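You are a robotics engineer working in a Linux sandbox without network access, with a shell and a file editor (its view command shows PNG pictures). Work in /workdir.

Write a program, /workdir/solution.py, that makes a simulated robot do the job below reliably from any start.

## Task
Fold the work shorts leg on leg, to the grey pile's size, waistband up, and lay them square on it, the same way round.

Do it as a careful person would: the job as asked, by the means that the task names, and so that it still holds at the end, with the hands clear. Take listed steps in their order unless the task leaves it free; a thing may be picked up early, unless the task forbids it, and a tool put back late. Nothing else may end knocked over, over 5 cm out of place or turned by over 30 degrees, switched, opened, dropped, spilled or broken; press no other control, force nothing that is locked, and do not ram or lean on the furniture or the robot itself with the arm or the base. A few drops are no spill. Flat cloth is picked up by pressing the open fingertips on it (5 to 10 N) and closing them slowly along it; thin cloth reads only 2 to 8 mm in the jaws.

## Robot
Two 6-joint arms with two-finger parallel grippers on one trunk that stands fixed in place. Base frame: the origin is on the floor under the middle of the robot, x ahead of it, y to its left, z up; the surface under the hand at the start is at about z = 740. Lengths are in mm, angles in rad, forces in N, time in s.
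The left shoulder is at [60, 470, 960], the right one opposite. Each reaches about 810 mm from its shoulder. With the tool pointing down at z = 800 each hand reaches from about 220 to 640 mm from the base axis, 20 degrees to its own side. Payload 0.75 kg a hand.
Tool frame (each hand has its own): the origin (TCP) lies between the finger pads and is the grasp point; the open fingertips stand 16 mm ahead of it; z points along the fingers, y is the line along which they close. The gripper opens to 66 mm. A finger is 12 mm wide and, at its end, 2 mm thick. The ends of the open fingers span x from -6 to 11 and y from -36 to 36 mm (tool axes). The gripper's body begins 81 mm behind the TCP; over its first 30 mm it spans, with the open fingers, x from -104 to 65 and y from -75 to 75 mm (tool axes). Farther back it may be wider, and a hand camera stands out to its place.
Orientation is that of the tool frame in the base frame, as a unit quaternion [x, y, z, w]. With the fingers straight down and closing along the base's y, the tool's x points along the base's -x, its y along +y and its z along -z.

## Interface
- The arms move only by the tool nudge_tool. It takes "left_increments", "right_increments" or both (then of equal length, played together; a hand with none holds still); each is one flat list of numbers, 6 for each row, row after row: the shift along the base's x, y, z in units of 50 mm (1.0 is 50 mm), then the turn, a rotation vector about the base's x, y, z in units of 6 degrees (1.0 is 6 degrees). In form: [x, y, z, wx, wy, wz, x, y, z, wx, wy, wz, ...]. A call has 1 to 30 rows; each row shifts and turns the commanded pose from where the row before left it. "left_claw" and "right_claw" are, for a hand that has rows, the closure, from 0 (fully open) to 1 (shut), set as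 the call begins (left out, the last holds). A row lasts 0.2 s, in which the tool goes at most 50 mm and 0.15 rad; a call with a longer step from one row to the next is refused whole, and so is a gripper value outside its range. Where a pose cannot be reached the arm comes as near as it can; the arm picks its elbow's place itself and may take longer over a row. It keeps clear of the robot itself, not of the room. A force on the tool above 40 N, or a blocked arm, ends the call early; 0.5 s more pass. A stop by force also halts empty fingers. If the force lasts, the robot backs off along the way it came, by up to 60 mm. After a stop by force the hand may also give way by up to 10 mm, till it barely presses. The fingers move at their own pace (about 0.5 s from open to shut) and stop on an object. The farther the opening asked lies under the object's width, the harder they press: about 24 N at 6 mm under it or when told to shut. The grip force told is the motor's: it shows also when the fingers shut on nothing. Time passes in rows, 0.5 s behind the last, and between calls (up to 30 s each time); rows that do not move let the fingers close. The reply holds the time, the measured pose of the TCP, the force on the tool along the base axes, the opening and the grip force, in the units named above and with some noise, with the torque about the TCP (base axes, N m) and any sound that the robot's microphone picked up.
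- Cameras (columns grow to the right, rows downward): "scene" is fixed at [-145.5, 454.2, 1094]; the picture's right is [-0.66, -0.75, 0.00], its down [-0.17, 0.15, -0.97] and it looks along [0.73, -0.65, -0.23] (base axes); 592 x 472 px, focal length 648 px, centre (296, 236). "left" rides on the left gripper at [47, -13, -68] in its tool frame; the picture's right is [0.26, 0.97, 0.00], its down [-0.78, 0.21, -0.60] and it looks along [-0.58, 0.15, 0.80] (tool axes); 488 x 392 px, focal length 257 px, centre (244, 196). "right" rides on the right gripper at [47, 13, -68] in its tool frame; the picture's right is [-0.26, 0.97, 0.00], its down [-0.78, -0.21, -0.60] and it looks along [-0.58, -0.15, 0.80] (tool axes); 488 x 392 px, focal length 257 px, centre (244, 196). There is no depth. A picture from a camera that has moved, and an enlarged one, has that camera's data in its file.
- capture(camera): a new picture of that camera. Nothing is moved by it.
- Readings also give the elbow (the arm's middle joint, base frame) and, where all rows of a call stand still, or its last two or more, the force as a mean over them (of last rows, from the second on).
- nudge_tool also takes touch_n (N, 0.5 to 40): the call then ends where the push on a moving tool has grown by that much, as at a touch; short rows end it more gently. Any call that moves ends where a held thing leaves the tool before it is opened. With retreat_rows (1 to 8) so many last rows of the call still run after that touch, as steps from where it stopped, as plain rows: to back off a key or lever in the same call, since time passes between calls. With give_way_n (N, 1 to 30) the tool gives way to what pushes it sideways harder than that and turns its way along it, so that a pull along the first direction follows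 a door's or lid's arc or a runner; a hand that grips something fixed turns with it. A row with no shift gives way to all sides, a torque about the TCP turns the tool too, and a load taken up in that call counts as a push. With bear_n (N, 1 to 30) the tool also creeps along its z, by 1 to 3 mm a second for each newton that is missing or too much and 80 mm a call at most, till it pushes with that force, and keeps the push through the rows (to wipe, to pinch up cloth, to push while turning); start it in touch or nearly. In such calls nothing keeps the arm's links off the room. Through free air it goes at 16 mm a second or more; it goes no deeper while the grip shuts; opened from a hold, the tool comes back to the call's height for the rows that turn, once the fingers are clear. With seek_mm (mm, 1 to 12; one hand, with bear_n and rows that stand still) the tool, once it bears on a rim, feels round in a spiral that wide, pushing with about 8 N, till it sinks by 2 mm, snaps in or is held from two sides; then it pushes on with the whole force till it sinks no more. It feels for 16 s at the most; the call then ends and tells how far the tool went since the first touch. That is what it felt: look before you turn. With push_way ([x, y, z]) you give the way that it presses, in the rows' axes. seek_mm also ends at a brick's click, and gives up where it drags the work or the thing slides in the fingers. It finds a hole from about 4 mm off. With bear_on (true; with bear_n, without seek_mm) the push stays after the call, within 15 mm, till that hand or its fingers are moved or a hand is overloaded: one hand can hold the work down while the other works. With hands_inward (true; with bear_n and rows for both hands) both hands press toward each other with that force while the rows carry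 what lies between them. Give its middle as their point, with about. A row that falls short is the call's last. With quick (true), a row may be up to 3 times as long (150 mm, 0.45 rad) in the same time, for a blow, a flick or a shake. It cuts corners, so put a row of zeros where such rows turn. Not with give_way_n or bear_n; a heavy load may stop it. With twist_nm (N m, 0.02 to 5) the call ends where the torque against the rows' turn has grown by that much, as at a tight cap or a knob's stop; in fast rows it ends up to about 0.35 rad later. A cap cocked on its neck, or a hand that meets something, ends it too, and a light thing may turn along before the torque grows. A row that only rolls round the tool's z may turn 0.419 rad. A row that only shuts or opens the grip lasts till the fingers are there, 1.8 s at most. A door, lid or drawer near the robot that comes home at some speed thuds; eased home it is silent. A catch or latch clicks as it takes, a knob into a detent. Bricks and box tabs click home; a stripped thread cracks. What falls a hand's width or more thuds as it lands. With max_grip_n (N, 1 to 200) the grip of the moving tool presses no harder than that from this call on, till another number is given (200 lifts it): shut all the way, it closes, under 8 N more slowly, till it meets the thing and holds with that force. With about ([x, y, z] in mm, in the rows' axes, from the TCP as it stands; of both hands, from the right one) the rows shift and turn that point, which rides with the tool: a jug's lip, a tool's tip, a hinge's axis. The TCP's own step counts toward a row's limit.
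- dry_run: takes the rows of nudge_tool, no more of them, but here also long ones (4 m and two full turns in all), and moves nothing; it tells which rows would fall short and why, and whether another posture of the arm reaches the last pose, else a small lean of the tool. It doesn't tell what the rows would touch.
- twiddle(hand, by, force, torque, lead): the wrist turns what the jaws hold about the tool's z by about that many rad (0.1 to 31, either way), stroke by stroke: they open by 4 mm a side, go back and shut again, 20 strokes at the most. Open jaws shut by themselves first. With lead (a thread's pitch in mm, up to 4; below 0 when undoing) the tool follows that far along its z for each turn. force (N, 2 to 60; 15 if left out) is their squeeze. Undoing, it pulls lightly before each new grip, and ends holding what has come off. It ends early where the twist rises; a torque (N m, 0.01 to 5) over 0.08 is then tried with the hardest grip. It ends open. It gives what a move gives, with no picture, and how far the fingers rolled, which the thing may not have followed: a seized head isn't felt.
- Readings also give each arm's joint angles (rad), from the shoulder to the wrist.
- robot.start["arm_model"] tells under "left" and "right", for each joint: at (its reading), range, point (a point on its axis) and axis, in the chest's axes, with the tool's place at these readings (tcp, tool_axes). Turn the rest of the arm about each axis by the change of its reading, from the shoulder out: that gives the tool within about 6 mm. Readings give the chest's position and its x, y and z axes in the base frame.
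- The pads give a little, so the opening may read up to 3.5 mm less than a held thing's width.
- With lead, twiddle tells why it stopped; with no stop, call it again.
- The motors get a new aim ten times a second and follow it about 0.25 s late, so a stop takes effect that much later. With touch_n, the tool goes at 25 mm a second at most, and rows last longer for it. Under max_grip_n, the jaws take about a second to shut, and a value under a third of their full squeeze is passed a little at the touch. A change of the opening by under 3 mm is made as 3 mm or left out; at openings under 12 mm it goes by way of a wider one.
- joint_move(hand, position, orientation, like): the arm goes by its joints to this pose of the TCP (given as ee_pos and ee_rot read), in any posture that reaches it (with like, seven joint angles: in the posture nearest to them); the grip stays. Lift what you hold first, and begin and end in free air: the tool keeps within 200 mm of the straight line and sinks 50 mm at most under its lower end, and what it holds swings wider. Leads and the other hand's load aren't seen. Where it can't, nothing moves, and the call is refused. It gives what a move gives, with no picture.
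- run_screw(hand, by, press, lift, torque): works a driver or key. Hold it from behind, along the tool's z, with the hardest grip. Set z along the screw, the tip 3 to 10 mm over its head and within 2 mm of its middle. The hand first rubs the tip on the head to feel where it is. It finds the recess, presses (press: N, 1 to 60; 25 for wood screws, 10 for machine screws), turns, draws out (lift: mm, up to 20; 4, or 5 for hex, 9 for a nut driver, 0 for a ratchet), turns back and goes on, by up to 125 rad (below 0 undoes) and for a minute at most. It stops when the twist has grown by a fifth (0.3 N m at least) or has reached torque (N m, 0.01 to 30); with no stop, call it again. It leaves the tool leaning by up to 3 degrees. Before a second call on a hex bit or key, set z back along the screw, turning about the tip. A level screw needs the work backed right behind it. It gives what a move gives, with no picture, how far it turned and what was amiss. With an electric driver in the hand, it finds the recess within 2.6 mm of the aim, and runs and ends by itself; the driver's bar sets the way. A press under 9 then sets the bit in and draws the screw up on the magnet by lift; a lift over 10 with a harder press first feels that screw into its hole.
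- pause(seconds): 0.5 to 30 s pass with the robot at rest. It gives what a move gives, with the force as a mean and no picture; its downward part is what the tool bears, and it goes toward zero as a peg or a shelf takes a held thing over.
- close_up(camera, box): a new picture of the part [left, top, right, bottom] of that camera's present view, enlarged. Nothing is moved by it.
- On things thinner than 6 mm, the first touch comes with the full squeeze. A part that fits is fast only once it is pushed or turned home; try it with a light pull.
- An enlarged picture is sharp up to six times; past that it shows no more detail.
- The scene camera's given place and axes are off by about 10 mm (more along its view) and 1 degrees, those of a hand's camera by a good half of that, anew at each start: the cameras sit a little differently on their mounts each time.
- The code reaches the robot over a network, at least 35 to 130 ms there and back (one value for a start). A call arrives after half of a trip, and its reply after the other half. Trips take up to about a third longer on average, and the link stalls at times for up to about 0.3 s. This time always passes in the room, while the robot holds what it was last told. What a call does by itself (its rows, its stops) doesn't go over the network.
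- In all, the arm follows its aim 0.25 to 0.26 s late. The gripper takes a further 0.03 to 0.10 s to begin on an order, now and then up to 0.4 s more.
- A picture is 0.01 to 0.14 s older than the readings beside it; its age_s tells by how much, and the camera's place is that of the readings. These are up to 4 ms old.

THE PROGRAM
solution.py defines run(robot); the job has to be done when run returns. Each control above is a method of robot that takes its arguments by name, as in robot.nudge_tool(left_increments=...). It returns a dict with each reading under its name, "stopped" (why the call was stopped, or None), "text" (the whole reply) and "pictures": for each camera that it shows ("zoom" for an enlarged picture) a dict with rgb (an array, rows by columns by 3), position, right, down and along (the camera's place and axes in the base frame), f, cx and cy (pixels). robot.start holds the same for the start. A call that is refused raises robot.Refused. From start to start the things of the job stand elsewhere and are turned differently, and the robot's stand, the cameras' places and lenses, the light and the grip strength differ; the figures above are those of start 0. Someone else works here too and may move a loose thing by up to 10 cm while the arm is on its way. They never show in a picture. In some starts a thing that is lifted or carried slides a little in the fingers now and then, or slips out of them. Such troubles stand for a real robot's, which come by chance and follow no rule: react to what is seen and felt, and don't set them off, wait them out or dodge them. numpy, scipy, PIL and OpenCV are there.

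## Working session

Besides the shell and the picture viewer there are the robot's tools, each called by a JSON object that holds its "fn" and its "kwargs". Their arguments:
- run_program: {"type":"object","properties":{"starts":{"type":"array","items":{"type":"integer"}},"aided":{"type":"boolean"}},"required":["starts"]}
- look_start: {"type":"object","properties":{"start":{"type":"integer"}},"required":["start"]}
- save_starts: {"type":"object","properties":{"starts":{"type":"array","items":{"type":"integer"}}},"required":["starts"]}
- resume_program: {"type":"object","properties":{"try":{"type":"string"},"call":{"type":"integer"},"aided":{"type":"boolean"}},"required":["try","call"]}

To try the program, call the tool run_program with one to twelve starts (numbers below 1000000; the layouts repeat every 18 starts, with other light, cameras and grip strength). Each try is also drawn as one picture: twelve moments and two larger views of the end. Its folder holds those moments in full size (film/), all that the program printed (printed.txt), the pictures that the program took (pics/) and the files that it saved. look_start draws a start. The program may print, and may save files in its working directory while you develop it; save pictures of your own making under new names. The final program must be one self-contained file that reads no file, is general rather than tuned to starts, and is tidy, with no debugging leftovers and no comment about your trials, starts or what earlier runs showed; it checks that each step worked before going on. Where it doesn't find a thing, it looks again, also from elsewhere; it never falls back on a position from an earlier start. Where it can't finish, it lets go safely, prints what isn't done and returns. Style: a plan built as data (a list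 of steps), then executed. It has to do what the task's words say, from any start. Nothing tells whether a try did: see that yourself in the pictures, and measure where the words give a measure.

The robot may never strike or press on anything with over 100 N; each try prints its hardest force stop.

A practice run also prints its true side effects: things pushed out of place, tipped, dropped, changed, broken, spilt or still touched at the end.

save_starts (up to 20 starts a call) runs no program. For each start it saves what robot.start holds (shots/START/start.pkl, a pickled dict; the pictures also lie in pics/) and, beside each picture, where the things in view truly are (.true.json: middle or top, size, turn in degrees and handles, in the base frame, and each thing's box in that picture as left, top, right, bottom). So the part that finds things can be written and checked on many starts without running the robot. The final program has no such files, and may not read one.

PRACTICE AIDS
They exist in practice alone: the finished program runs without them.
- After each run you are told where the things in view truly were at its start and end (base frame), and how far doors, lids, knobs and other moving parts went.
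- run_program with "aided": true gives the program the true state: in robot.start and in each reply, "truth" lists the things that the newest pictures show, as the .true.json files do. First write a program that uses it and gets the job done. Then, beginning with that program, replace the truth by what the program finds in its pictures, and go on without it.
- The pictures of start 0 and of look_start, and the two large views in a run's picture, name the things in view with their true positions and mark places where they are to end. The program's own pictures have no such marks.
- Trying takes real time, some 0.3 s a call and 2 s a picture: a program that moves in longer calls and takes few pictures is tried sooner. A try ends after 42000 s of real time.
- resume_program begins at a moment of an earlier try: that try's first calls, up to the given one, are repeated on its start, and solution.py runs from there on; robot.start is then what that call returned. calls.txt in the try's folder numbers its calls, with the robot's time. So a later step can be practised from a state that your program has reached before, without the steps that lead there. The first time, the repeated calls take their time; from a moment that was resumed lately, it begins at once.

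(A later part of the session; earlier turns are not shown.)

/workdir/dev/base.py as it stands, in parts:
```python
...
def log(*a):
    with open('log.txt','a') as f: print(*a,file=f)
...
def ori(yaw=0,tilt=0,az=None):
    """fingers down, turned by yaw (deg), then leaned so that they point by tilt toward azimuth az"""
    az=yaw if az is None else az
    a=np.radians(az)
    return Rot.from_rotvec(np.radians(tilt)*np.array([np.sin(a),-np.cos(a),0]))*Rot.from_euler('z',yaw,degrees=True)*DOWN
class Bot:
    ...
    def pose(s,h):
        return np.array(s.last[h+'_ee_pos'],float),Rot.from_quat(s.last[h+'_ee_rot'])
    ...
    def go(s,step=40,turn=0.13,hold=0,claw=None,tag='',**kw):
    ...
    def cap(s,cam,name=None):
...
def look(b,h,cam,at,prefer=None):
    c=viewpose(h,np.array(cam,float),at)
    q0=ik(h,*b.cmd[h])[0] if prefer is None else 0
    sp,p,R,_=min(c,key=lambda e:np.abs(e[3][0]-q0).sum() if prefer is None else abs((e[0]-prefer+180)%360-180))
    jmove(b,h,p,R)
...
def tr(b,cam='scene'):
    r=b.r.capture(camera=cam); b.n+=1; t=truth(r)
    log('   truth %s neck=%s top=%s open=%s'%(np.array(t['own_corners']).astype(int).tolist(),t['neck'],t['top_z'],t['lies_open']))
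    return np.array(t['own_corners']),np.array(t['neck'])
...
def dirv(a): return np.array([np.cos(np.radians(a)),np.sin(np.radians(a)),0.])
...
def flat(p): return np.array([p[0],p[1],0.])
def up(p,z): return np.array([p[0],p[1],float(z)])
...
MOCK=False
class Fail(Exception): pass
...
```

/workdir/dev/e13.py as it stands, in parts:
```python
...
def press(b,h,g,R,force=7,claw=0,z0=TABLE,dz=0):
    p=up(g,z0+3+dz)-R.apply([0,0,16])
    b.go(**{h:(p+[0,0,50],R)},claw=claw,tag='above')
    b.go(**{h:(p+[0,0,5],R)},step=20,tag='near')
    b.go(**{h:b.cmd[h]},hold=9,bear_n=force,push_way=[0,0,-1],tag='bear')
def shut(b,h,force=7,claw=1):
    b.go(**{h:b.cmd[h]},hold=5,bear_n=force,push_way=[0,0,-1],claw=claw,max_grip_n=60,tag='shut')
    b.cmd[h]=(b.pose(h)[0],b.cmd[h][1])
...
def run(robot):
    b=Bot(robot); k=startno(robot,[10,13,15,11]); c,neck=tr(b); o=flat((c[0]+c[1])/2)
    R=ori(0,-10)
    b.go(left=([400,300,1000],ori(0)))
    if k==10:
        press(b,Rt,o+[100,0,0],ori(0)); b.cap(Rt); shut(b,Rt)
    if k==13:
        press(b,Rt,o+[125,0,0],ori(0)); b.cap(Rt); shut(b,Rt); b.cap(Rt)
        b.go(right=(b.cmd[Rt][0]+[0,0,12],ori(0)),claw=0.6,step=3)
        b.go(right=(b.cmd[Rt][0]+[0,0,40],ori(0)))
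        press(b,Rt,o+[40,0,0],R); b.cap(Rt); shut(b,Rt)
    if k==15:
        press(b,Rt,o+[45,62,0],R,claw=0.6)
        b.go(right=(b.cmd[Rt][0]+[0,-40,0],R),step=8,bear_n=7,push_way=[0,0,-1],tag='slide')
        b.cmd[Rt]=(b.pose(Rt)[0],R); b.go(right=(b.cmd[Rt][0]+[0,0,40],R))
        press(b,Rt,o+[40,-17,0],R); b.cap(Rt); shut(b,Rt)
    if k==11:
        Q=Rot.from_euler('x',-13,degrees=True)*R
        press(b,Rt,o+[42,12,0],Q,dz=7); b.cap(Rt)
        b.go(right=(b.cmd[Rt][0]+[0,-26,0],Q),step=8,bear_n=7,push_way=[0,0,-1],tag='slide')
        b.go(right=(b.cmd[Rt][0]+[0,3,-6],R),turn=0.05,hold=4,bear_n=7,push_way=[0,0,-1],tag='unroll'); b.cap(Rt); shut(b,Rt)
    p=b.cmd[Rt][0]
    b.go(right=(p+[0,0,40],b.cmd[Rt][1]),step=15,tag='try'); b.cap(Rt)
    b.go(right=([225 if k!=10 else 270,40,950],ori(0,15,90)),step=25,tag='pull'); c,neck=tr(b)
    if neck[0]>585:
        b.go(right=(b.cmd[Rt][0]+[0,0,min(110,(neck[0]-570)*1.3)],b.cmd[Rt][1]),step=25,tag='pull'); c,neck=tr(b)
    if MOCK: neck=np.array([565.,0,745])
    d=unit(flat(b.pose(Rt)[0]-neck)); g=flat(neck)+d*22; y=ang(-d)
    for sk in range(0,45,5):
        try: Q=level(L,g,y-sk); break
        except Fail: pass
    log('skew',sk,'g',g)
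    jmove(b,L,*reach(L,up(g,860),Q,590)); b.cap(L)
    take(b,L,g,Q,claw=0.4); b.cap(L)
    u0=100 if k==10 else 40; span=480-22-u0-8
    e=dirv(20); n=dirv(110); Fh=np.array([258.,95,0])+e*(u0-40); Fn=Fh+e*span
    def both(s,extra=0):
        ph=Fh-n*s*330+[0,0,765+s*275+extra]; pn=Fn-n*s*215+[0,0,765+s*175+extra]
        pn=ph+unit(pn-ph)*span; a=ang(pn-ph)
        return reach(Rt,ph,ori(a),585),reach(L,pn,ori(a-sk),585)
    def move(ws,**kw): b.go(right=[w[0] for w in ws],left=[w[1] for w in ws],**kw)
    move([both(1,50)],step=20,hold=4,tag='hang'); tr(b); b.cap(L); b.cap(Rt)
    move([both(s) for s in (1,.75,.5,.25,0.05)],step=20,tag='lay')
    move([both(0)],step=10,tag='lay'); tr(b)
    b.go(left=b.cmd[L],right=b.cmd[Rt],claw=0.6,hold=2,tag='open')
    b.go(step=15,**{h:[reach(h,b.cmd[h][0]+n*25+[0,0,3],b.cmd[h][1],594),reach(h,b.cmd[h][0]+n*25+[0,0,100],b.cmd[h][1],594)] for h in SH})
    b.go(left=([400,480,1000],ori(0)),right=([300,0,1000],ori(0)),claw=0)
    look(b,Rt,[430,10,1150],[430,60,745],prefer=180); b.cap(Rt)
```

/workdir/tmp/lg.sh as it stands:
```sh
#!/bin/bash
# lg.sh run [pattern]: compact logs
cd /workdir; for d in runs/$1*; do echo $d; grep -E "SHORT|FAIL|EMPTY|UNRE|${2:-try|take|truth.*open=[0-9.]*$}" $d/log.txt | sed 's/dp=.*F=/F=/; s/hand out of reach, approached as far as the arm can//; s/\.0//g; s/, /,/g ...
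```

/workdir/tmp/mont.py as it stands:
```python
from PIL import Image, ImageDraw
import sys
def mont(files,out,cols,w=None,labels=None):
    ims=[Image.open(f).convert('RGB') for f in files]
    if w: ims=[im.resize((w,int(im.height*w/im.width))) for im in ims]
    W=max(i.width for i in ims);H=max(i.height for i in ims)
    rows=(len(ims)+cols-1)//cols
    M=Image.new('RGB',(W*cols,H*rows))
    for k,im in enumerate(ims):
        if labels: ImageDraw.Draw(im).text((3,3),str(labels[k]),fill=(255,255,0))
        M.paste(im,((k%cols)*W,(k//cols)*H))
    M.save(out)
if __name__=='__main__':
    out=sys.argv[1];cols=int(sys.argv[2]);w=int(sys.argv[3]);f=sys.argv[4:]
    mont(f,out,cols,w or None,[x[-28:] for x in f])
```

{"fn": "run_program", "kwargs": {"starts": [10,13,15,11], "aided": true}}

```text
start 10: the program ran to its end; ended at 52 s after 38 calls; force stops 0; side effects: none; picture: runs/018_start10/film.png
truly, at the start (base frame, mm): work shorts middle [423.0, 0.0, 743.0], its own corners (two of the hem, then the upper outer ends) [[185.0, -317.0, 746.0], [185.0, 317.0, 746.0], [665.0, 198.0, 747.0], [664.0, -195.0, 750.0]], the middle of its top edge [665.0, 0.0, 743.0], 100% lying open; scrap tray middle [280.0, -420.0, 756.0], turned -90.0 degrees
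truly, at the end (base frame, mm): work shorts middle [530.0, 10.0, 748.0], its own corners (two of the hem, then the upper outer ends) [[307.0, -249.0, 753.0], [321.0, 284.0, 754.0], [727.0, 73.0, 751.0], [732.0, -86.0, 759.0]], the middle of its top edge [773.0, -18.0, 747.0], 75% lying open

start 13: the program ran to its end; ended at 62 s after 42 calls; force stops 0; side effects: none; picture: runs/018_start13/film.png
truly, at the start (base frame, mm): work shorts middle [423.0, 0.0, 743.0], its own corners (two of the hem, then the upper outer ends) [[185.0, -317.0, 746.0], [185.0, 317.0, 746.0], [665.0, 198.0, 747.0], [664.0, -195.0, 750.0]], the middle of its top edge [665.0, 0.0, 743.0], 100% lying open; scrap tray middle [280.0, -420.0, 756.0], turned -90.0 degrees; folded shorts middle [336.0, 491.0, 764.0], turned -88.0 degrees
truly, at the end (base frame, mm): work shorts middle [482.0, 56.0, 749.0], its own corners (two of the hem, then the upper outer ends) [[295.0, -168.0, 753.0], [249.0, 46.0, 741.0], [728.0, 115.0, 742.0], [694.0, 102.0, 775.0]], the middle of its top edge [644.0, 237.0, 742.0], 44% lying open; folded shorts middle [336.0, 491.0, 764.0], turned -88.0 degrees; folded shorts middle [329.0, 496.0, 748.0], turned -91.0 degrees

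start 15: the program ran to its end; ended at 51 s after 30 calls; force stops 0; side effects: shorts is still touched; picture: runs/018_start15/film.png
truly, at the start (base frame, mm): work shorts middle [423.0, 0.0, 743.0], its own corners (two of the hem, then the upper outer ends) [[185.0, -317.0, 746.0], [185.0, 317.0, 746.0], [665.0, 198.0, 747.0], [664.0, -195.0, 750.0]], the middle of its top edge [665.0, 0.0, 743.0], 100% lying open; scrap tray middle [280.0, -420.0, 756.0], turned -90.0 degrees; folded shorts middle [427.0, 501.0, 764.0], turned -84.0 degrees
truly, at the end (base frame, mm): work shorts middle [421.0, 0.0, 743.0], its own corners (two of the hem, then the upper outer ends) [[182.0, -285.0, 743.0], [162.0, 275.0, 744.0], [650.0, 201.0, 745.0], [665.0, -181.0, 751.0]], the middle of its top edge [659.0, 11.0, 742.0], 97% lying open
FAIL empty pinch

start 11: the program ran to its end; ended at 52 s after 37 calls; force stops 0; side effects: none; picture: runs/018_start11/film.png
truly, at the start (base frame, mm): work shorts middle [423.0, 0.0, 743.0], its own corners (two of the hem, then the upper outer ends) [[185.0, -317.0, 746.0], [185.0, 317.0, 746.0], [665.0, 198.0, 747.0], [664.0, -195.0, 750.0]], the middle of its top edge [665.0, 0.0, 743.0], 100% lying open; scrap tray middle [280.0, -420.0, 756.0], turned -90.0 degrees; folded shorts middle [357.0, 505.0, 764.0], turned -90.0 degrees; folded shorts middle [351.0, 511.0, 748.0], turned -92.0 degrees
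truly, at the end (base frame, mm): work shorts middle [419.0, 4.0, 742.0], its own corners (two of the hem, then the upper outer ends) [[171.0, -282.0, 743.0], [172.0, 297.0, 744.0], [657.0, 199.0, 745.0], [657.0, -190.0, 751.0]], the middle of its top edge [660.0, 4.0, 742.0], 100% lying open; folded shorts middle [357.0, 505.0, 764.0], turned -90.0 degrees; folded shorts middle [351.0, 511.0, 748.0], turned -92.0 degrees
```

```bash
cd /workdir; N=14 tmp/lg.sh 018 "shut|try|skew|hang|pull|truth.*open=[0-9.]*$"; f=""; for k in 10 13 15 11; do ls runs/018_start$k/pics/ | grep png | grep -v 000 | grep -v scene | tr '\n' ' '; echo; done
```

```text
runs/018_start10
    [[185,-317,746],[185,317,746],[665,198,747],[664,-195,750]] neck=[665,0,743] top=757 open=1
#7 shut t=9.7 right p=[286.6  -1.5 759.9] F=[0.6 2.5 9.4] w=0 g=15.8 
#8 try t=10.9 right p=[281.4  -8.4 779.6] F=[-0.6 -0.3 -2.6] w=0 g=16.4 
#10 pull t=13.1 right p=[268.2  39.  929.2] F=[-0.2  0.8 -2. ] w=0 g=15.3 
    [[163,-274,743],[185,317,744],[665,199,745],[652,-196,749]] neck=[664,0,743] top=756 open=1
#12 pull t=14.8 right p=[ 270.5   44.2 1053.9] F=[-3.2 -6.  -1.6] w=0 g=15.4 
    [[163,-274,743],[185,317,744],[665,199,745],[652,-196,749]] neck=[664,0,743] top=756 open=1
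skew 20 g [642.1   2.5   0. ]
   SHORT ['left : row 4 (row 4: joint 2 at its end (1 is at the shoulder); short by 7 mm and 0 rad)']
   SHORT ['left : row 3 (row 3: joint 2 at its end (1 is at the shoulder); short by 0 mm and 0 rad)']
   SHORT ['left : row 2 (row 2: joint 2 at its end (1 is at the shoulder); short by 0 mm and 0 rad)']
#19 shut t=26.5 left p=[624.2   5.2 759.4] F=[ 0.6 -2.3  6.9] w=1.6 g=1.9 short
#20 try t=27.4 left p=[622.4   7.1 760.1] F=[ 2.9 -3.6  0.2] w=1 g=0.7 
   EMPTY
runs/018_start11
    [[185,-317,746],[185,317,746],[665,198,747],[664,-195,750]] neck=[665,0,743] top=757 open=1
#10 shut t=14 right p=[230.5  -8.4 753.6] F=[-1.5 -0.9  8.9] w=0 g=24.5 
#11 try t=15.2 right p=[228.4 -12.6 776.7] F=[ 1.6  2.7 -1.5] w=0 g=25 
#13 pull t=17.2 right p=[224.   38.3 927.8] F=[ 1.   1.3 -1.9] w=0 g=25 
    [[168,-281,743],[172,297,744],[657,200,745],[655,-196,749]] neck=[663,0,743] top=755 open=1
#15 pull t=18.9 right p=[ 224.9   42.6 1044.3] F=[-0.7 -3.7 -1.7] w=0 g=25 
    [[168,-281,743],[172,297,744],[657,200,745],[655,-196,749]] neck=[663,0,743] top=755 open=1
skew 20 g [641.1   2.1   0. ]
   SHORT ['left : row 4 (row 4: joint 2 at its end (1 is at the shoulder); short by 9 mm and 0 rad)']
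   SHORT ['left : row 3 (row 3: joint 2 at its end (1 is at the shoulder); short by 0 mm and 0 rad)']
   SHORT ['left : row 2 (row 2: joint 2 at its end (1 is at the shoulder); short by 0 mm and 0 rad)']
#22 shut t=30.1 left p=[625.    8.1 758.1] F=[ 1.  -1.8  6.5] w=2.1 g=5.5 short
#23 try t=30.9 left p=[622.2  10.1 758.1] F=[ 3.  -2.9 -0.7] w=2.1 g=5.1 
#25 hang t=32.8 left p=[641.1  16.7 801.3] F=[ 1.  -0.8 -0.8] w=0.3 g=0.1 stopped in row 4 (left hand): the held thing left the to
runs/018_start13
    [[185,-317,746],[185,317,746],[665,198,747],[664,-195,750]] neck=[665,0,743] top=757 open=1
#7 shut t=11 right p=[310.7  -1.4 753. ] F=[-1.6 -2.9  7.2] w=0 g=22.8 
#15 shut t=21.2 right p=[227.8   0.1 750.3] F=[ 0.5 -1.8  8.6] w=8.1 g=21.9 
#16 try t=22.4 right p=[225.1  -4.8 773.1] F=[ 1.3  2.3 -3. ] w=7.8 g=20.4 
#18 pull t=24.5 right p=[226.1  36.3 926.9] F=[ 0.6  0.4 -2.8] w=7.8 g=20.3 
    [[107,-21,733],[185,318,744],[662,188,745],[541,-187,750]] neck=[608,-3,742] top=931 open=0.82
#20 pull t=25.7 right p=[226.4  38.  975.6] F=[ 0.2  1.4 -3.1] w=7.4 g=19.8 
    [[147,86,746],[185,318,743],[643,171,745],[478,-183,750]] neck=[565,-7,742] top=979 open=0.72
skew 0 g [543.2  -4.1   0. ]
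#27 shut t=36.1 left p=[535.2  -2.4 753.3] F=[-1.6  2.2  8.9] w=4.4 g=29.2 
#28 try t=36.9 left p=[532.1   0.3 753.7] F=[ 4.6 -5.9  0.8] w=4.4 g=29 
   SHORT ['left : row 14 (row 14: joint 6 at its end (1 is at the shoulder); short by 6 mm and 035 rad)']
#30 hang t=40.7 left p=[667.6  14.6 943.9] F=[-1.9  2.2  3.3] w=4.1 g=28.9 short
#30 hang t=40.7 right p=[ 353.6 -178.7 1064.5] F=[ 2.5  1.8 -2.2] w=8.1 g=21.2 short
runs/018_start15
    [[185,-317,746],[185,317,746],[665,198,747],[664,-195,750]] neck=[665,0,743] top=757 open=1
#12 shut t=21.5 right p=[231.6 -22.2 757.8] F=[-0.5 -3.2  7.7] w=0 g=11.9 
#13 try t=22.6 right p=[228.6 -25.8 780.3] F=[ 2.4  3.9 -2.7] w=0 g=11.9 
#15 pull t=24.8 right p=[223.5  39.3 926.7] F=[ 0.7  0.5 -1.4] w=0 g=12 
    [[168,-283,744],[160,275,744],[648,199,745],[655,-196,749]] neck=[662,0,743] top=756 open=0.99
#17 pull t=26.4 right p=[ 224.3   42.1 1042. ] F=[ 0.  -2.2 -1.6] w=0 g=11.4 
    [[168,-283,744],[160,275,744],[648,199,745],[655,-196,749]] neck=[662,0,743] top=756 open=0.99
skew 20 g [640.1   2.1   0. ]
   SHORT ['left : row 4 (row 4: joint 2 at its end (1 is at the shoulder); short by 5 mm and 0 rad)']
   SHORT ['left : row 6 (row 6: joint 2 at its end (1 is at the shoulder); short by 0 mm and 0 rad)']
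   SHORT ['left : row 2 (row 2: joint 2 at its end (1 is at the shoulder); short by 0 mm and 0 rad)']
#24 shut t=38.5 left p=[622.2   5.1 759.6] F=[-0.5 -1.6  8.1] w=0.4 g=1.1 short
#25 try t=39.3 left p=[620.6   6.7 760.2] F=[ 1.4 -3.3  0.9] w=0.4 g=0.1 
   EMPTY
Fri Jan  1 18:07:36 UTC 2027
007_right.png 010_right.png 017_left.png 032_left.png 035_left.png 036_right.png 045_right.png 
007_right.png 010_right.png 017_right.png 020_right.png 027_left.png 034_left.png 038_left.png 039_right.png 050_right.png 
013_right.png 017_right.png 023_left.png 
007_right.png 010_right.png 014_right.png 020_left.png 028_left.png 031_left.png 032_right.png 043_right.png 
```

```bash
cd /workdir && r=runs/018_start; python3 tmp/mont.py tmp/m1.png 4 480 ${r}10/pics/007_right.png ${r}10/pics/010_right.png ${r}15/pics/013_right.png ${r}15/pics/017_right.png ${r}11/pics/007_right.png ${r}11/pics/010_right.png ${r}11/pics/014_right.png ${r}13/pics/007_right.png ${r}13/pics/010_right.png ${r}13/pics/017_right.png ${r}13/pics/020_right.png ${r}13/pics/050_right.png
```

```text
(no output)
```

View /workdir/tmp/m1.png

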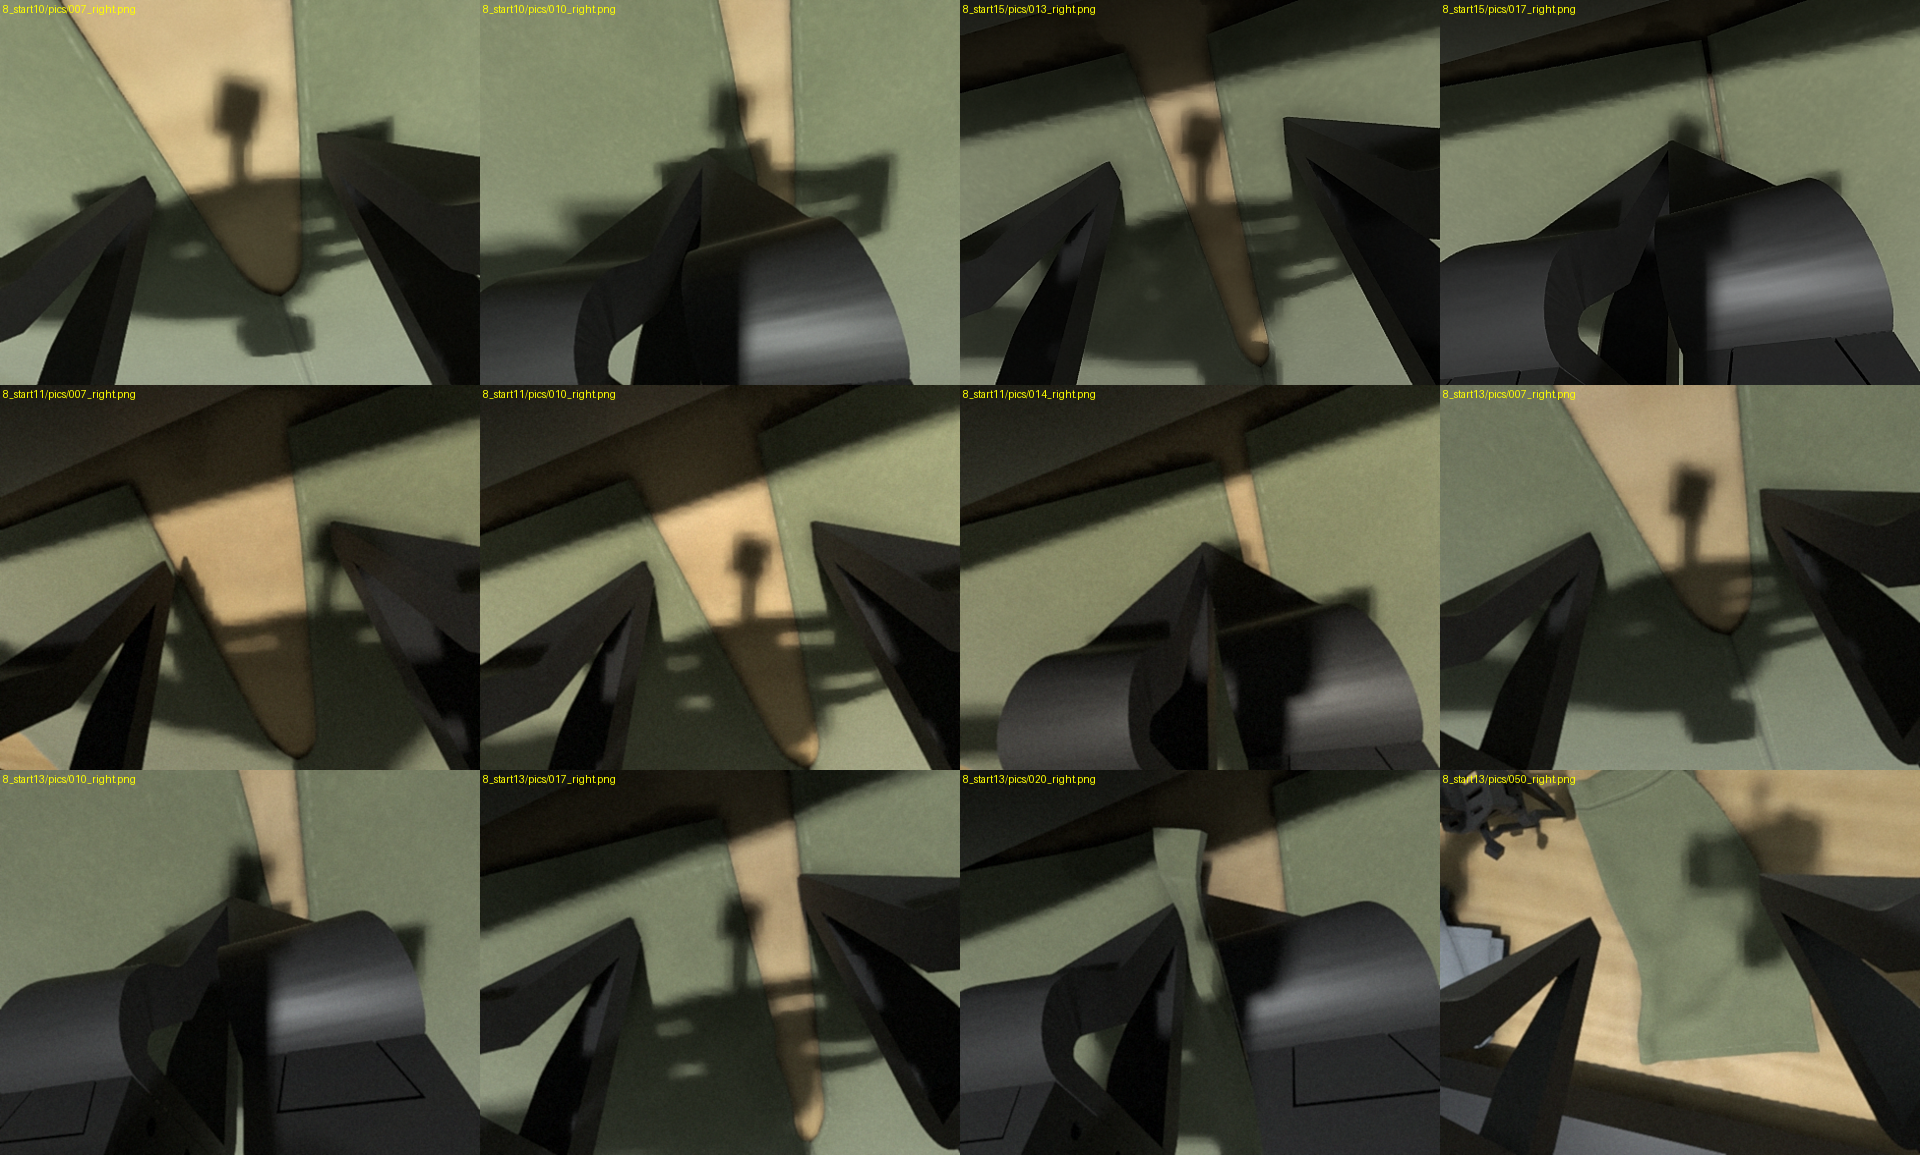

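```bash
cd /workdir && grep -h -E "bear|slide|unroll" runs/018_start1[015]/log.txt | grep right | cut -c1-130
python3 - <<'EOF'
s=open('dev/e13.py').read()
i=s.index("    if k==10:\n"); j=s.index("    p=b.cmd[Rt][0]\n")
s=s[:i]+'''    D={10:30,13:58,15:58,11:30}[k]; claw=0 if D==30 else 0.4
    press(b,Rt,o+[45,62,0],R,claw=0.6)
    b.go(right=(b.cmd[Rt][0]+[0,-D,0],R),step=10,bear_n=7,push_way=[0,0,-1],tag='slide')
    b.cmd[Rt]=(b.pose(Rt)[0],R); b.go(right=(b.cmd[Rt][0]+[0,0,30],R))
    g=o+[40,-D/2,0]
    def rolled(a): return Rot.from_euler('x',a,degrees=True)*R
    def roll_of(): return np.degrees(np.arcsin(b.pose(Rt)[1].apply([0,1,0])[2]))
    def tipz(): return (b.pose(Rt)[0]+b.pose(Rt)[1].apply([0,0,16]))[2]
    def rollto(a,f=7):
        p,Q=b.cmd[Rt]; b.go(right=(p+Q.apply([0,0,16])-rolled(a).apply([0,0,16]),rolled(a)),turn=0.06,hold=5,bear_n=f,push_way=[0,0,-1],tag='roll')
        log('   roll %.1f tip %.1f'%(roll_of(),tipz())); return roll_of(),tipz()
    if k in (10,13):
        press(b,Rt,g,R,claw=claw); log('   roll %.1f tip %.1f'%(roll_of(),tipz()))
        m=[rollto(a) for a in (4,8,-4,-8,-12)]; s=(33 if claw==0 else 20)*np.pi/180
        (a1,z1),(a2,z2)=m[1],m[4]; a0=np.clip((a1+a2)/2-(z1-z2)/s/2,-9,5); log('   level',a0)
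        rollto(a0); b.cap(Rt); shut(b,Rt)
    if k==15:
        press(b,Rt,g,rolled(-4),claw=claw,force=12); b.cap(Rt); shut(b,Rt,force=12)
    if k==11:
        press(b,Rt,g,rolled(-4),claw=claw,force=18); b.cap(Rt); shut(b,Rt,force=18)
'''+s[j:]
s=s.replace("    b.go(right=([225 if k!=10 else 270,40,950],ori(0,15,90)),step=25,tag='pull'); c,neck=tr(b)\n","""    if b.last['right_width']<1.5: raise Fail('empty')
    b.go(right=([225,10,950],ori(0,15,90)),step=25,tag='pull'); c,neck=tr(b)
    look(b,L,[520,200,1100],[300,0,800]); b.cap(L)
    if not MOCK and (c[1][1]>260 or c[0][1]<-260): raise Fail('one leg')
""")
s=s.replace("u0=100 if k==10 else 40","u0=40").replace("e=dirv(20); n=dirv(110); Fh=np.array([258.,95,0])","e=dirv(35); n=dirv(125); Fh=np.array([262.,65,0])").replace("n*s*215","n*s*195")
s=s.replace("look(b,Rt,[430,10,1150],[430,60,745],prefer=180)","look(b,Rt,[450,-20,1150],[480,60,745],prefer=215)")
open('dev/e14.py','w').write(s)
EOF
cat dev/base.py dev/e14.py > solution.py; python3 dev/mock.py 10 13 15 11
```

```text
#5 bear t=7.4 right p=[283.   -0.2 759.9] dp=[-2.  -0.2 -4.1] dr=[ 0.5 -0.5  0.2] F=[-1.7 -1.6  9.3] w=65.9 g=0.0 
#5 bear t=6.9 right p=[230.2  15.8 760.4] dp=[  0.4   0.3 -10. ] dr=[ 0.6 -0.6  0.2] F=[-1.7 -4.1 10. ] w=65.4 g=0.0 
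#7 slide t=8.3 right p=[228.2  -5.1 760.2] dp=[ -1.6   5.4 -10.2] dr=[ 1.4 -0.6  0.4] F=[2.5 6.6 9. ] w=66.0 g=0.0 
#8 unroll t=10.6 right p=[227.8  -7.3 754.1] dp=[ -2.    0.2 -10.3] dr=[-0.1 -0.4 -0.3] F=[0.7 0.3 9.3] w=66.0 g=0.1 
#5 bear t=7.8 right p=[233.2  60.8 758. ] dp=[ 0.4 -1.2 -5.8] dr=[ 0.3 -0.5 -0.1] F=[-0.8 -2.1 10.5] w=26.2 g=0.6 
#6 slide t=9.3 right p=[230.9  25.5 757.9] dp=[-1.9  3.5 -5.9] dr=[ 0.8 -0.5  0.3] F=[1.5 5.7 8.1] w=25.8 g=0.1 
#10 bear t=14.8 right p=[229.7 -21.6 758.3] dp=[ 1.9 -4.6 -5.5] dr=[ 0.4 -0.4 -0.3] F=[-0.4 -0.8  8.9] w=66.1 g=0.1 
start 10
  time 67 calls 46
start 13
  time 68 calls 46
start 15
  time 56 calls 40
start 11
  time 54 calls 40
```

{"fn": "run_program", "kwargs": {"starts": [10,13,15,11], "aided": true}}

```text
start 10: the program ran to its end; ended at 32 s after 20 calls; force stops 0; side effects: none; picture: runs/019_start10/film.png
truly, at the start (base frame, mm): work shorts middle [423.0, 0.0, 743.0], its own corners (two of the hem, then the upper outer ends) [[185.0, -317.0, 746.0], [185.0, 317.0, 746.0], [665.0, 198.0, 747.0], [664.0, -195.0, 750.0]], the middle of its top edge [665.0, 0.0, 743.0], 100% lying open; scrap tray middle [280.0, -420.0, 756.0], turned -90.0 degrees
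truly, at the end (base frame, mm): work shorts middle [416.0, 0.0, 742.0], its own corners (two of the hem, then the upper outer ends) [[168.0, -283.0, 743.0], [167.0, 289.0, 744.0], [653.0, 199.0, 745.0], [655.0, -197.0, 749.0]], the middle of its top edge [663.0, 0.0, 743.0], 100% lying open; folded shorts middle [370.0, 494.0, 764.0], turned -94.0 degrees; folded shorts middle [364.0, 500.0, 748.0], turned -97.0 degrees
FAIL empty

start 13: the program ran to its end; ended at 78 s after 46 calls; force stops 0; side effects: none; picture: runs/019_start13/film.png
truly, at the start (base frame, mm): work shorts middle [423.0, 0.0, 743.0], its own corners (two of the hem, then the upper outer ends) [[185.0, -317.0, 746.0], [185.0, 317.0, 746.0], [665.0, 198.0, 747.0], [664.0, -195.0, 750.0]], the middle of its top edge [665.0, 0.0, 743.0], 100% lying open; scrap tray middle [280.0, -420.0, 756.0], turned -90.0 degrees; folded shorts middle [336.0, 491.0, 764.0], turned -88.0 degrees
truly, at the end (base frame, mm): work shorts middle [494.0, 86.0, 750.0], its own corners (two of the hem, then the upper outer ends) [[386.0, -178.0, 753.0], [329.0, -95.0, 742.0], [710.0, 141.0, 741.0], [700.0, 191.0, 760.0]], the middle of its top edge [606.0, 311.0, 742.0], 46% lying open; folded shorts middle [336.0, 491.0, 764.0], turned -88.0 degrees; folded shorts middle [329.0, 496.0, 748.0], turned -91.0 degrees

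start 15: the program ran to its end; ended at 23 s after 14 calls; force stops 0; side effects: none; picture: runs/019_start15/film.png
truly, at the start (base frame, mm): work shorts middle [423.0, 0.0, 743.0], its own corners (two of the hem, then the upper outer ends) [[185.0, -317.0, 746.0], [185.0, 317.0, 746.0], [665.0, 198.0, 747.0], [664.0, -195.0, 750.0]], the middle of its top edge [665.0, 0.0, 743.0], 100% lying open; scrap tray middle [280.0, -420.0, 756.0], turned -90.0 degrees; folded shorts middle [427.0, 501.0, 764.0], turned -84.0 degrees
truly, at the end (base frame, mm): work shorts middle [413.0, -20.0, 743.0], its own corners (two of the hem, then the upper outer ends) [[185.0, -318.0, 744.0], [139.0, 231.0, 744.0], [632.0, 199.0, 745.0], [664.0, -196.0, 749.0]], the middle of its top edge [660.0, 1.0, 743.0], 99% lying open; folded shorts middle [427.0, 501.0, 764.0], turned -84.0 degrees; folded shorts middle [421.0, 506.0, 748.0], turned -87.0 degrees
FAIL empty

start 11: the program ran to its end; ended at 18 s after 14 calls; force stops 0; side effects: none; picture: runs/019_start11/film.png
truly, at the start (base frame, mm): work shorts middle [423.0, 0.0, 743.0], its own corners (two of the hem, then the upper outer ends) [[185.0, -317.0, 746.0], [185.0, 317.0, 746.0], [665.0, 198.0, 747.0], [664.0, -195.0, 750.0]], the middle of its top edge [665.0, 0.0, 743.0], 100% lying open; scrap tray middle [280.0, -420.0, 756.0], turned -90.0 degrees; folded shorts middle [357.0, 505.0, 764.0], turned -90.0 degrees; folded shorts middle [351.0, 511.0, 748.0], turned -92.0 degrees
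truly, at the end (base frame, mm): work shorts middle [414.0, -15.0, 742.0], its own corners (two of the hem, then the upper outer ends) [[184.0, -316.0, 744.0], [146.0, 252.0, 744.0], [638.0, 199.0, 745.0], [664.0, -195.0, 749.0]], the middle of its top edge [660.0, 1.0, 743.0], 100% lying open; folded shorts middle [357.0, 505.0, 764.0], turned -90.0 degrees; folded shorts middle [351.0, 511.0, 748.0], turned -92.0 degrees
FAIL empty
```

```bash
cd /workdir && N=22 tmp/lg.sh 019 "shut|try|skew|hang|roll .*tip|level|truth.*open=[0-9.]*$"; for k in 10 13 15 11; do ls runs/019_start$k/pics/ | grep png | grep -v 000 | grep -v scene | tr '\n' ' '; echo; done
```

```text
runs/019_start10
    [[185,-317,746],[185,317,746],[665,198,747],[664,-195,750]] neck=[665,0,743] top=757 open=1
   roll 0.6 tip 744.6
   roll 4.3 tip 746.6
   roll 8.1 tip 748.9
   roll -3.1 tip 746.2
   roll -6.8 tip 748.4
   roll -10.8 tip 751.1
   level 0.5918735772145176
   roll 0.8 tip 744.3
#18 shut t=30.2 right p=[231.7 -19.2 760. ] F=[2.8 1.6 8.6] w=0 g=15.4 
#19 try t=31.4 right p=[228.8 -24.2 783.3] F=[ 1.3  2.  -2.1] w=0 g=14.8 
FAIL empty
runs/019_start11
    [[185,-317,746],[185,317,746],[665,198,747],[664,-195,750]] neck=[665,0,743] top=757 open=1
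#12 shut t=16.6 right p=[231.8  -8.9 753.5] F=[-1.3 -0.6 19.3] w=0 g=25.8 
#13 try t=17.7 right p=[229.1 -21.7 763.4] F=[ 0.7  4.  -3.1] w=0 g=24.9 
FAIL empty
runs/019_start13
    [[185,-317,746],[185,317,746],[665,198,747],[664,-195,750]] neck=[665,0,743] top=757 open=1
   roll 0.5 tip 735.5
   roll 4.1 tip 736.8
   roll 8 tip 738.2
   roll -3.1 tip 735.4
   roll -7.1 tip 737
   roll -11.1 tip 738.4
   level -1.186178600963118
   roll -0.9 tip 734.8
#18 shut t=35.8 right p=[231.5 -33.9 751.1] F=[1.4 1.6 9.1] w=4.4 g=5.4 
#19 try t=37.5 right p=[229.6 -40.2 773.9] F=[ 2.2  2.1 -3.1] w=2.2 g=29.1 
    [[108,-72,750],[150,257,743],[638,185,744],[557,-195,750]] neck=[597,-6,742] top=932 open=0.79
    [[116,-4,754],[150,257,743],[622,175,745],[519,-194,750]] neck=[569,-8,742] top=966 open=0.73
skew 0 g [547.  -7.   0.]
#32 shut t=54.6 left p=[536.3  -5.5 753.1] F=[-1.1  3.7  9.4] w=4.1 g=29.1 
#33 try t=55.5 left p=[533.6  -3.3 753. ] F=[ 3.7 -5.4  0.5] w=4.1 g=29.1 
#35 hang t=60.4 left p=[681.4 102.8 958.9] F=[-0.1 -1.6 -2.4] w=3.7 g=28.7 
#35 hang t=60.4 right p=[ 449.8 -203.4 1083.4] F=[-2.8 -0.9 -4.8] w=2.2 g=29.5 
    [[362,-236,828],[324,-127,742],[687,90,744],[708,50,805]] neck=[712,99,940] top=1081 open=0.27
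    [[374,-183,752],[321,-97,741],[712,126,741],[707,166,764]] neck=[620,288,741] top=774 open=0.45
runs/019_start15
    [[185,-317,746],[185,317,746],[665,198,747],[664,-195,750]] neck=[665,0,743] top=757 open=1
#12 shut t=21.7 right p=[229.6 -28.1 757.7] F=[ 0.2  1.3 12.4] w=0.4 g=1.3 
#13 try t=22.9 right p=[226.6 -37.7 775.6] F=[ 0.7  3.  -2.4] w=0 g=0 
FAIL empty
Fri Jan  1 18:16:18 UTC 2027
021_right.png 024_right.png 
022_right.png 026_right.png 030_left.png 034_left.png 042_left.png 046_left.png 047_right.png 057_right.png 
013_right.png 017_right.png 
013_right.png 016_right.png 
```

```bash
cd /workdir && r=runs/019_start; python3 tmp/mont.py tmp/m1.png 4 480 ${r}10/pics/021_right.png ${r}10/pics/024_right.png ${r}15/pics/013_right.png ${r}15/pics/017_right.png ${r}11/pics/013_right.png ${r}11/pics/016_right.png ${r}13/pics/022_right.png ${r}13/pics/026_right.png ${r}13/pics/030_left.png ${r}13/pics/034_left.png ${r}13/film/09*.png ${r}13/pics/057_right.png
```

```text
(no output)
```

View /workdir/tmp/m1.png

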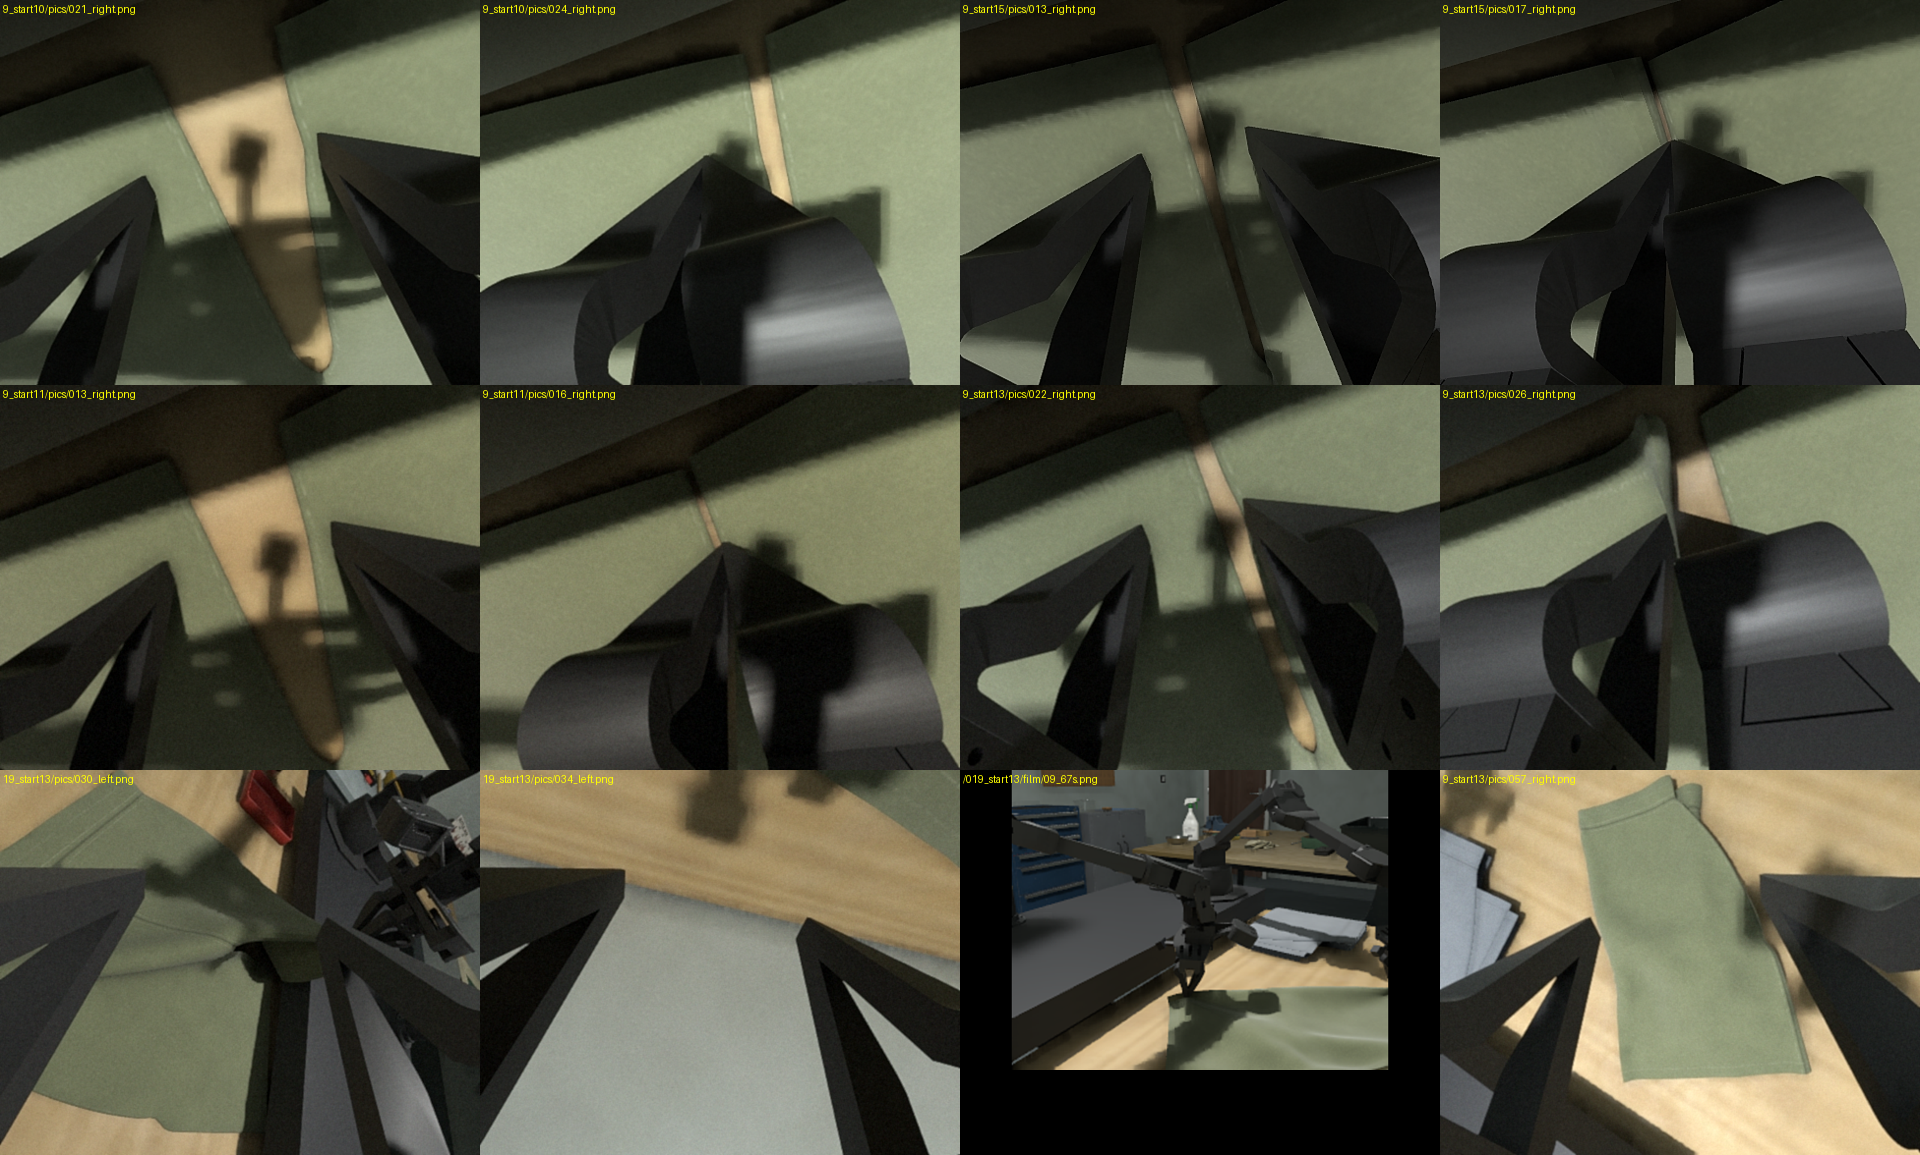

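```bash
cd /workdir
python3 - <<'EOF'
s=open('dev/e14.py').read()
i=s.index("    D={10:30"); j=s.index("    p=b.cmd[Rt][0]\n")
s=s[:i]+'''    D={10:66,13:66,15:80,11:54}[k]; claw=0.2 if k==13 else 0; F=10 if k==11 else 7
    def rolled(a): return Rot.from_euler('x',a,degrees=True)*R
    def roll_of(): return np.degrees(np.arcsin(b.pose(Rt)[1].apply([0,1,0])[2]))
    def tip(): return b.pose(Rt)[0]+b.pose(Rt)[1].apply([0,0,16])
    def rollto(a,f=7):
        p,Q=b.cmd[Rt]; b.go(right=(p+Q.apply([0,0,16])-rolled(a).apply([0,0,16]),rolled(a)),turn=0.08,hold=4,bear_n=f,push_way=[0,0,-1],tag='roll')
        log('   roll %.1f tip %s'%(roll_of(),tip())); return roll_of(),tip()[2]
    press(b,Rt,o+[45,85,0],rolled(6),dz=3); a1,z1=roll_of(),tip()[2]; log('   roll %.1f tip %s'%(a1,tip()))
    a2,z2=rollto(-7); a0=np.clip((a1+a2)/2-(z1-z2)/0.59/2,-7,7); log('   level',a0)
    rollto(a0); y0=tip()[1]; Q=b.cmd[Rt][1]
    b.go(right=(b.cmd[Rt][0]+[0,-D,0],Q),step=12,hold=2,bear_n=7,push_way=[0,0,-1],tag='slide'); log('   slid',tip()[1]-y0)
    zc=b.pose(Rt)[0][2]; b.cmd[Rt]=(b.pose(Rt)[0],Q); b.go(right=(b.cmd[Rt][0]+[0,0,35],Q),claw=claw)
    g=o+[40,-30+(66-D)/2,0]; Q=rolled(a0-0.5)
    b.go(right=(up(g-Q.apply([0,0,16]),zc+22),Q))
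    for i in range(2):
        e=flat(g-tip())
        if abs(e[1])>1.5: b.go(right=(b.cmd[Rt][0]+e*1.2,Q),tag='centre')
    b.go(right=b.cmd[Rt],hold=11,bear_n=F,push_way=[0,0,-1],tag='bear'); log('   roll %.1f tip %s'%(roll_of(),tip()),g)
    b.cap(Rt); shut(b,Rt,force=F)
'''+s[j:]
s=s.replace("(c[1][1]>260 or c[0][1]<-260)","(c[1][1]>220 or c[0][1]<-260)").replace("    look(b,L,[520,200,1100],[300,0,800]); b.cap(L)\n","")
open('dev/e15.py','w').write(s)
EOF
cat dev/base.py dev/e15.py > solution.py; python3 dev/mock.py 10 13
```

```text
start 10
  call 6: right out of reach [232.8  85.7 766.6]
  call 7: right out of reach [232.8  86.  766.7]
  time 56 calls 39
start 13
  call 6: right out of reach [232.8  85.7 766.6]
  call 7: right out of reach [232.8  86.  766.7]
  time 56 calls 39
```

{"fn": "run_program", "kwargs": {"starts": [10,13,15,11], "aided": true}}

```text
start 10: the program ran to its end; ended at 27 s after 19 calls; force stops 0; side effects: shorts is still touched; picture: runs/020_start10/film.png
truly, at the start (base frame, mm): work shorts middle [423.0, 0.0, 743.0], its own corners (two of the hem, then the upper outer ends) [[185.0, -317.0, 746.0], [185.0, 317.0, 746.0], [665.0, 198.0, 747.0], [664.0, -195.0, 750.0]], the middle of its top edge [665.0, 0.0, 743.0], 100% lying open; scrap tray middle [280.0, -420.0, 756.0], turned -90.0 degrees
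truly, at the end (base frame, mm): work shorts middle [382.0, -31.0, 762.0], its own corners (two of the hem, then the upper outer ends) [[182.0, -311.0, 743.0], [105.0, 97.0, 729.0], [562.0, 191.0, 745.0], [648.0, -178.0, 749.0]], the middle of its top edge [603.0, 1.0, 742.0], 83% lying open; folded shorts middle [370.0, 494.0, 764.0], turned -94.0 degrees; folded shorts middle [364.0, 500.0, 748.0], turned -97.0 degrees
FAIL one leg

start 13: the program ran to its end; ended at 25 s after 17 calls; force stops 0; side effects: none; picture: runs/020_start13/film.png
truly, at the start (base frame, mm): work shorts middle [423.0, 0.0, 743.0], its own corners (two of the hem, then the upper outer ends) [[185.0, -317.0, 746.0], [185.0, 317.0, 746.0], [665.0, 198.0, 747.0], [664.0, -195.0, 750.0]], the middle of its top edge [665.0, 0.0, 743.0], 100% lying open; scrap tray middle [280.0, -420.0, 756.0], turned -90.0 degrees; folded shorts middle [336.0, 491.0, 764.0], turned -88.0 degrees
truly, at the end (base frame, mm): work shorts middle [413.0, -21.0, 743.0], its own corners (two of the hem, then the upper outer ends) [[185.0, -317.0, 743.0], [138.0, 224.0, 745.0], [631.0, 199.0, 745.0], [664.0, -195.0, 749.0]], the middle of its top edge [659.0, 1.0, 743.0], 98% lying open; folded shorts middle [336.0, 491.0, 764.0], turned -88.0 degrees; folded shorts middle [329.0, 496.0, 748.0], turned -91.0 degrees
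FAIL empty

start 15: the program ran to its end; ended at 61 s after 41 calls; force stops 0; side effects: none; picture: runs/020_start15/film.png
truly, at the start (base frame, mm): work shorts middle [423.0, 0.0, 743.0], its own corners (two of the hem, then the upper outer ends) [[185.0, -317.0, 746.0], [185.0, 317.0, 746.0], [665.0, 198.0, 747.0], [664.0, -195.0, 750.0]], the middle of its top edge [665.0, 0.0, 743.0], 100% lying open; scrap tray middle [280.0, -420.0, 756.0], turned -90.0 degrees; folded shorts middle [427.0, 501.0, 764.0], turned -84.0 degrees
truly, at the end (base frame, mm): work shorts middle [461.0, 102.0, 746.0], its own corners (two of the hem, then the upper outer ends) [[350.0, -169.0, 756.0], [345.0, -149.0, 741.0], [664.0, 177.0, 741.0], [703.0, 171.0, 752.0]], the middle of its top edge [601.0, 326.0, 753.0], 52% lying open; folded shorts middle [427.0, 501.0, 764.0], turned -84.0 degrees; folded shorts middle [421.0, 506.0, 748.0], turned -87.0 degrees

start 11: the program ran to its end; ended at 28 s after 19 calls; force stops 0; side effects: shorts is still touched; picture: runs/020_start11/film.png
truly, at the start (base frame, mm): work shorts middle [423.0, 0.0, 743.0], its own corners (two of the hem, then the upper outer ends) [[185.0, -317.0, 746.0], [185.0, 317.0, 746.0], [665.0, 198.0, 747.0], [664.0, -195.0, 750.0]], the middle of its top edge [665.0, 0.0, 743.0], 100% lying open; scrap tray middle [280.0, -420.0, 756.0], turned -90.0 degrees; folded shorts middle [357.0, 505.0, 764.0], turned -90.0 degrees; folded shorts middle [351.0, 511.0, 748.0], turned -92.0 degrees
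truly, at the end (base frame, mm): work shorts middle [378.0, -29.0, 762.0], its own corners (two of the hem, then the upper outer ends) [[174.0, -296.0, 742.0], [104.0, 91.0, 728.0], [559.0, 191.0, 747.0], [644.0, -177.0, 749.0]], the middle of its top edge [598.0, 1.0, 742.0], 82% lying open; folded shorts middle [357.0, 505.0, 764.0], turned -90.0 degrees; folded shorts middle [351.0, 511.0, 748.0], turned -92.0 degrees
FAIL one leg
```

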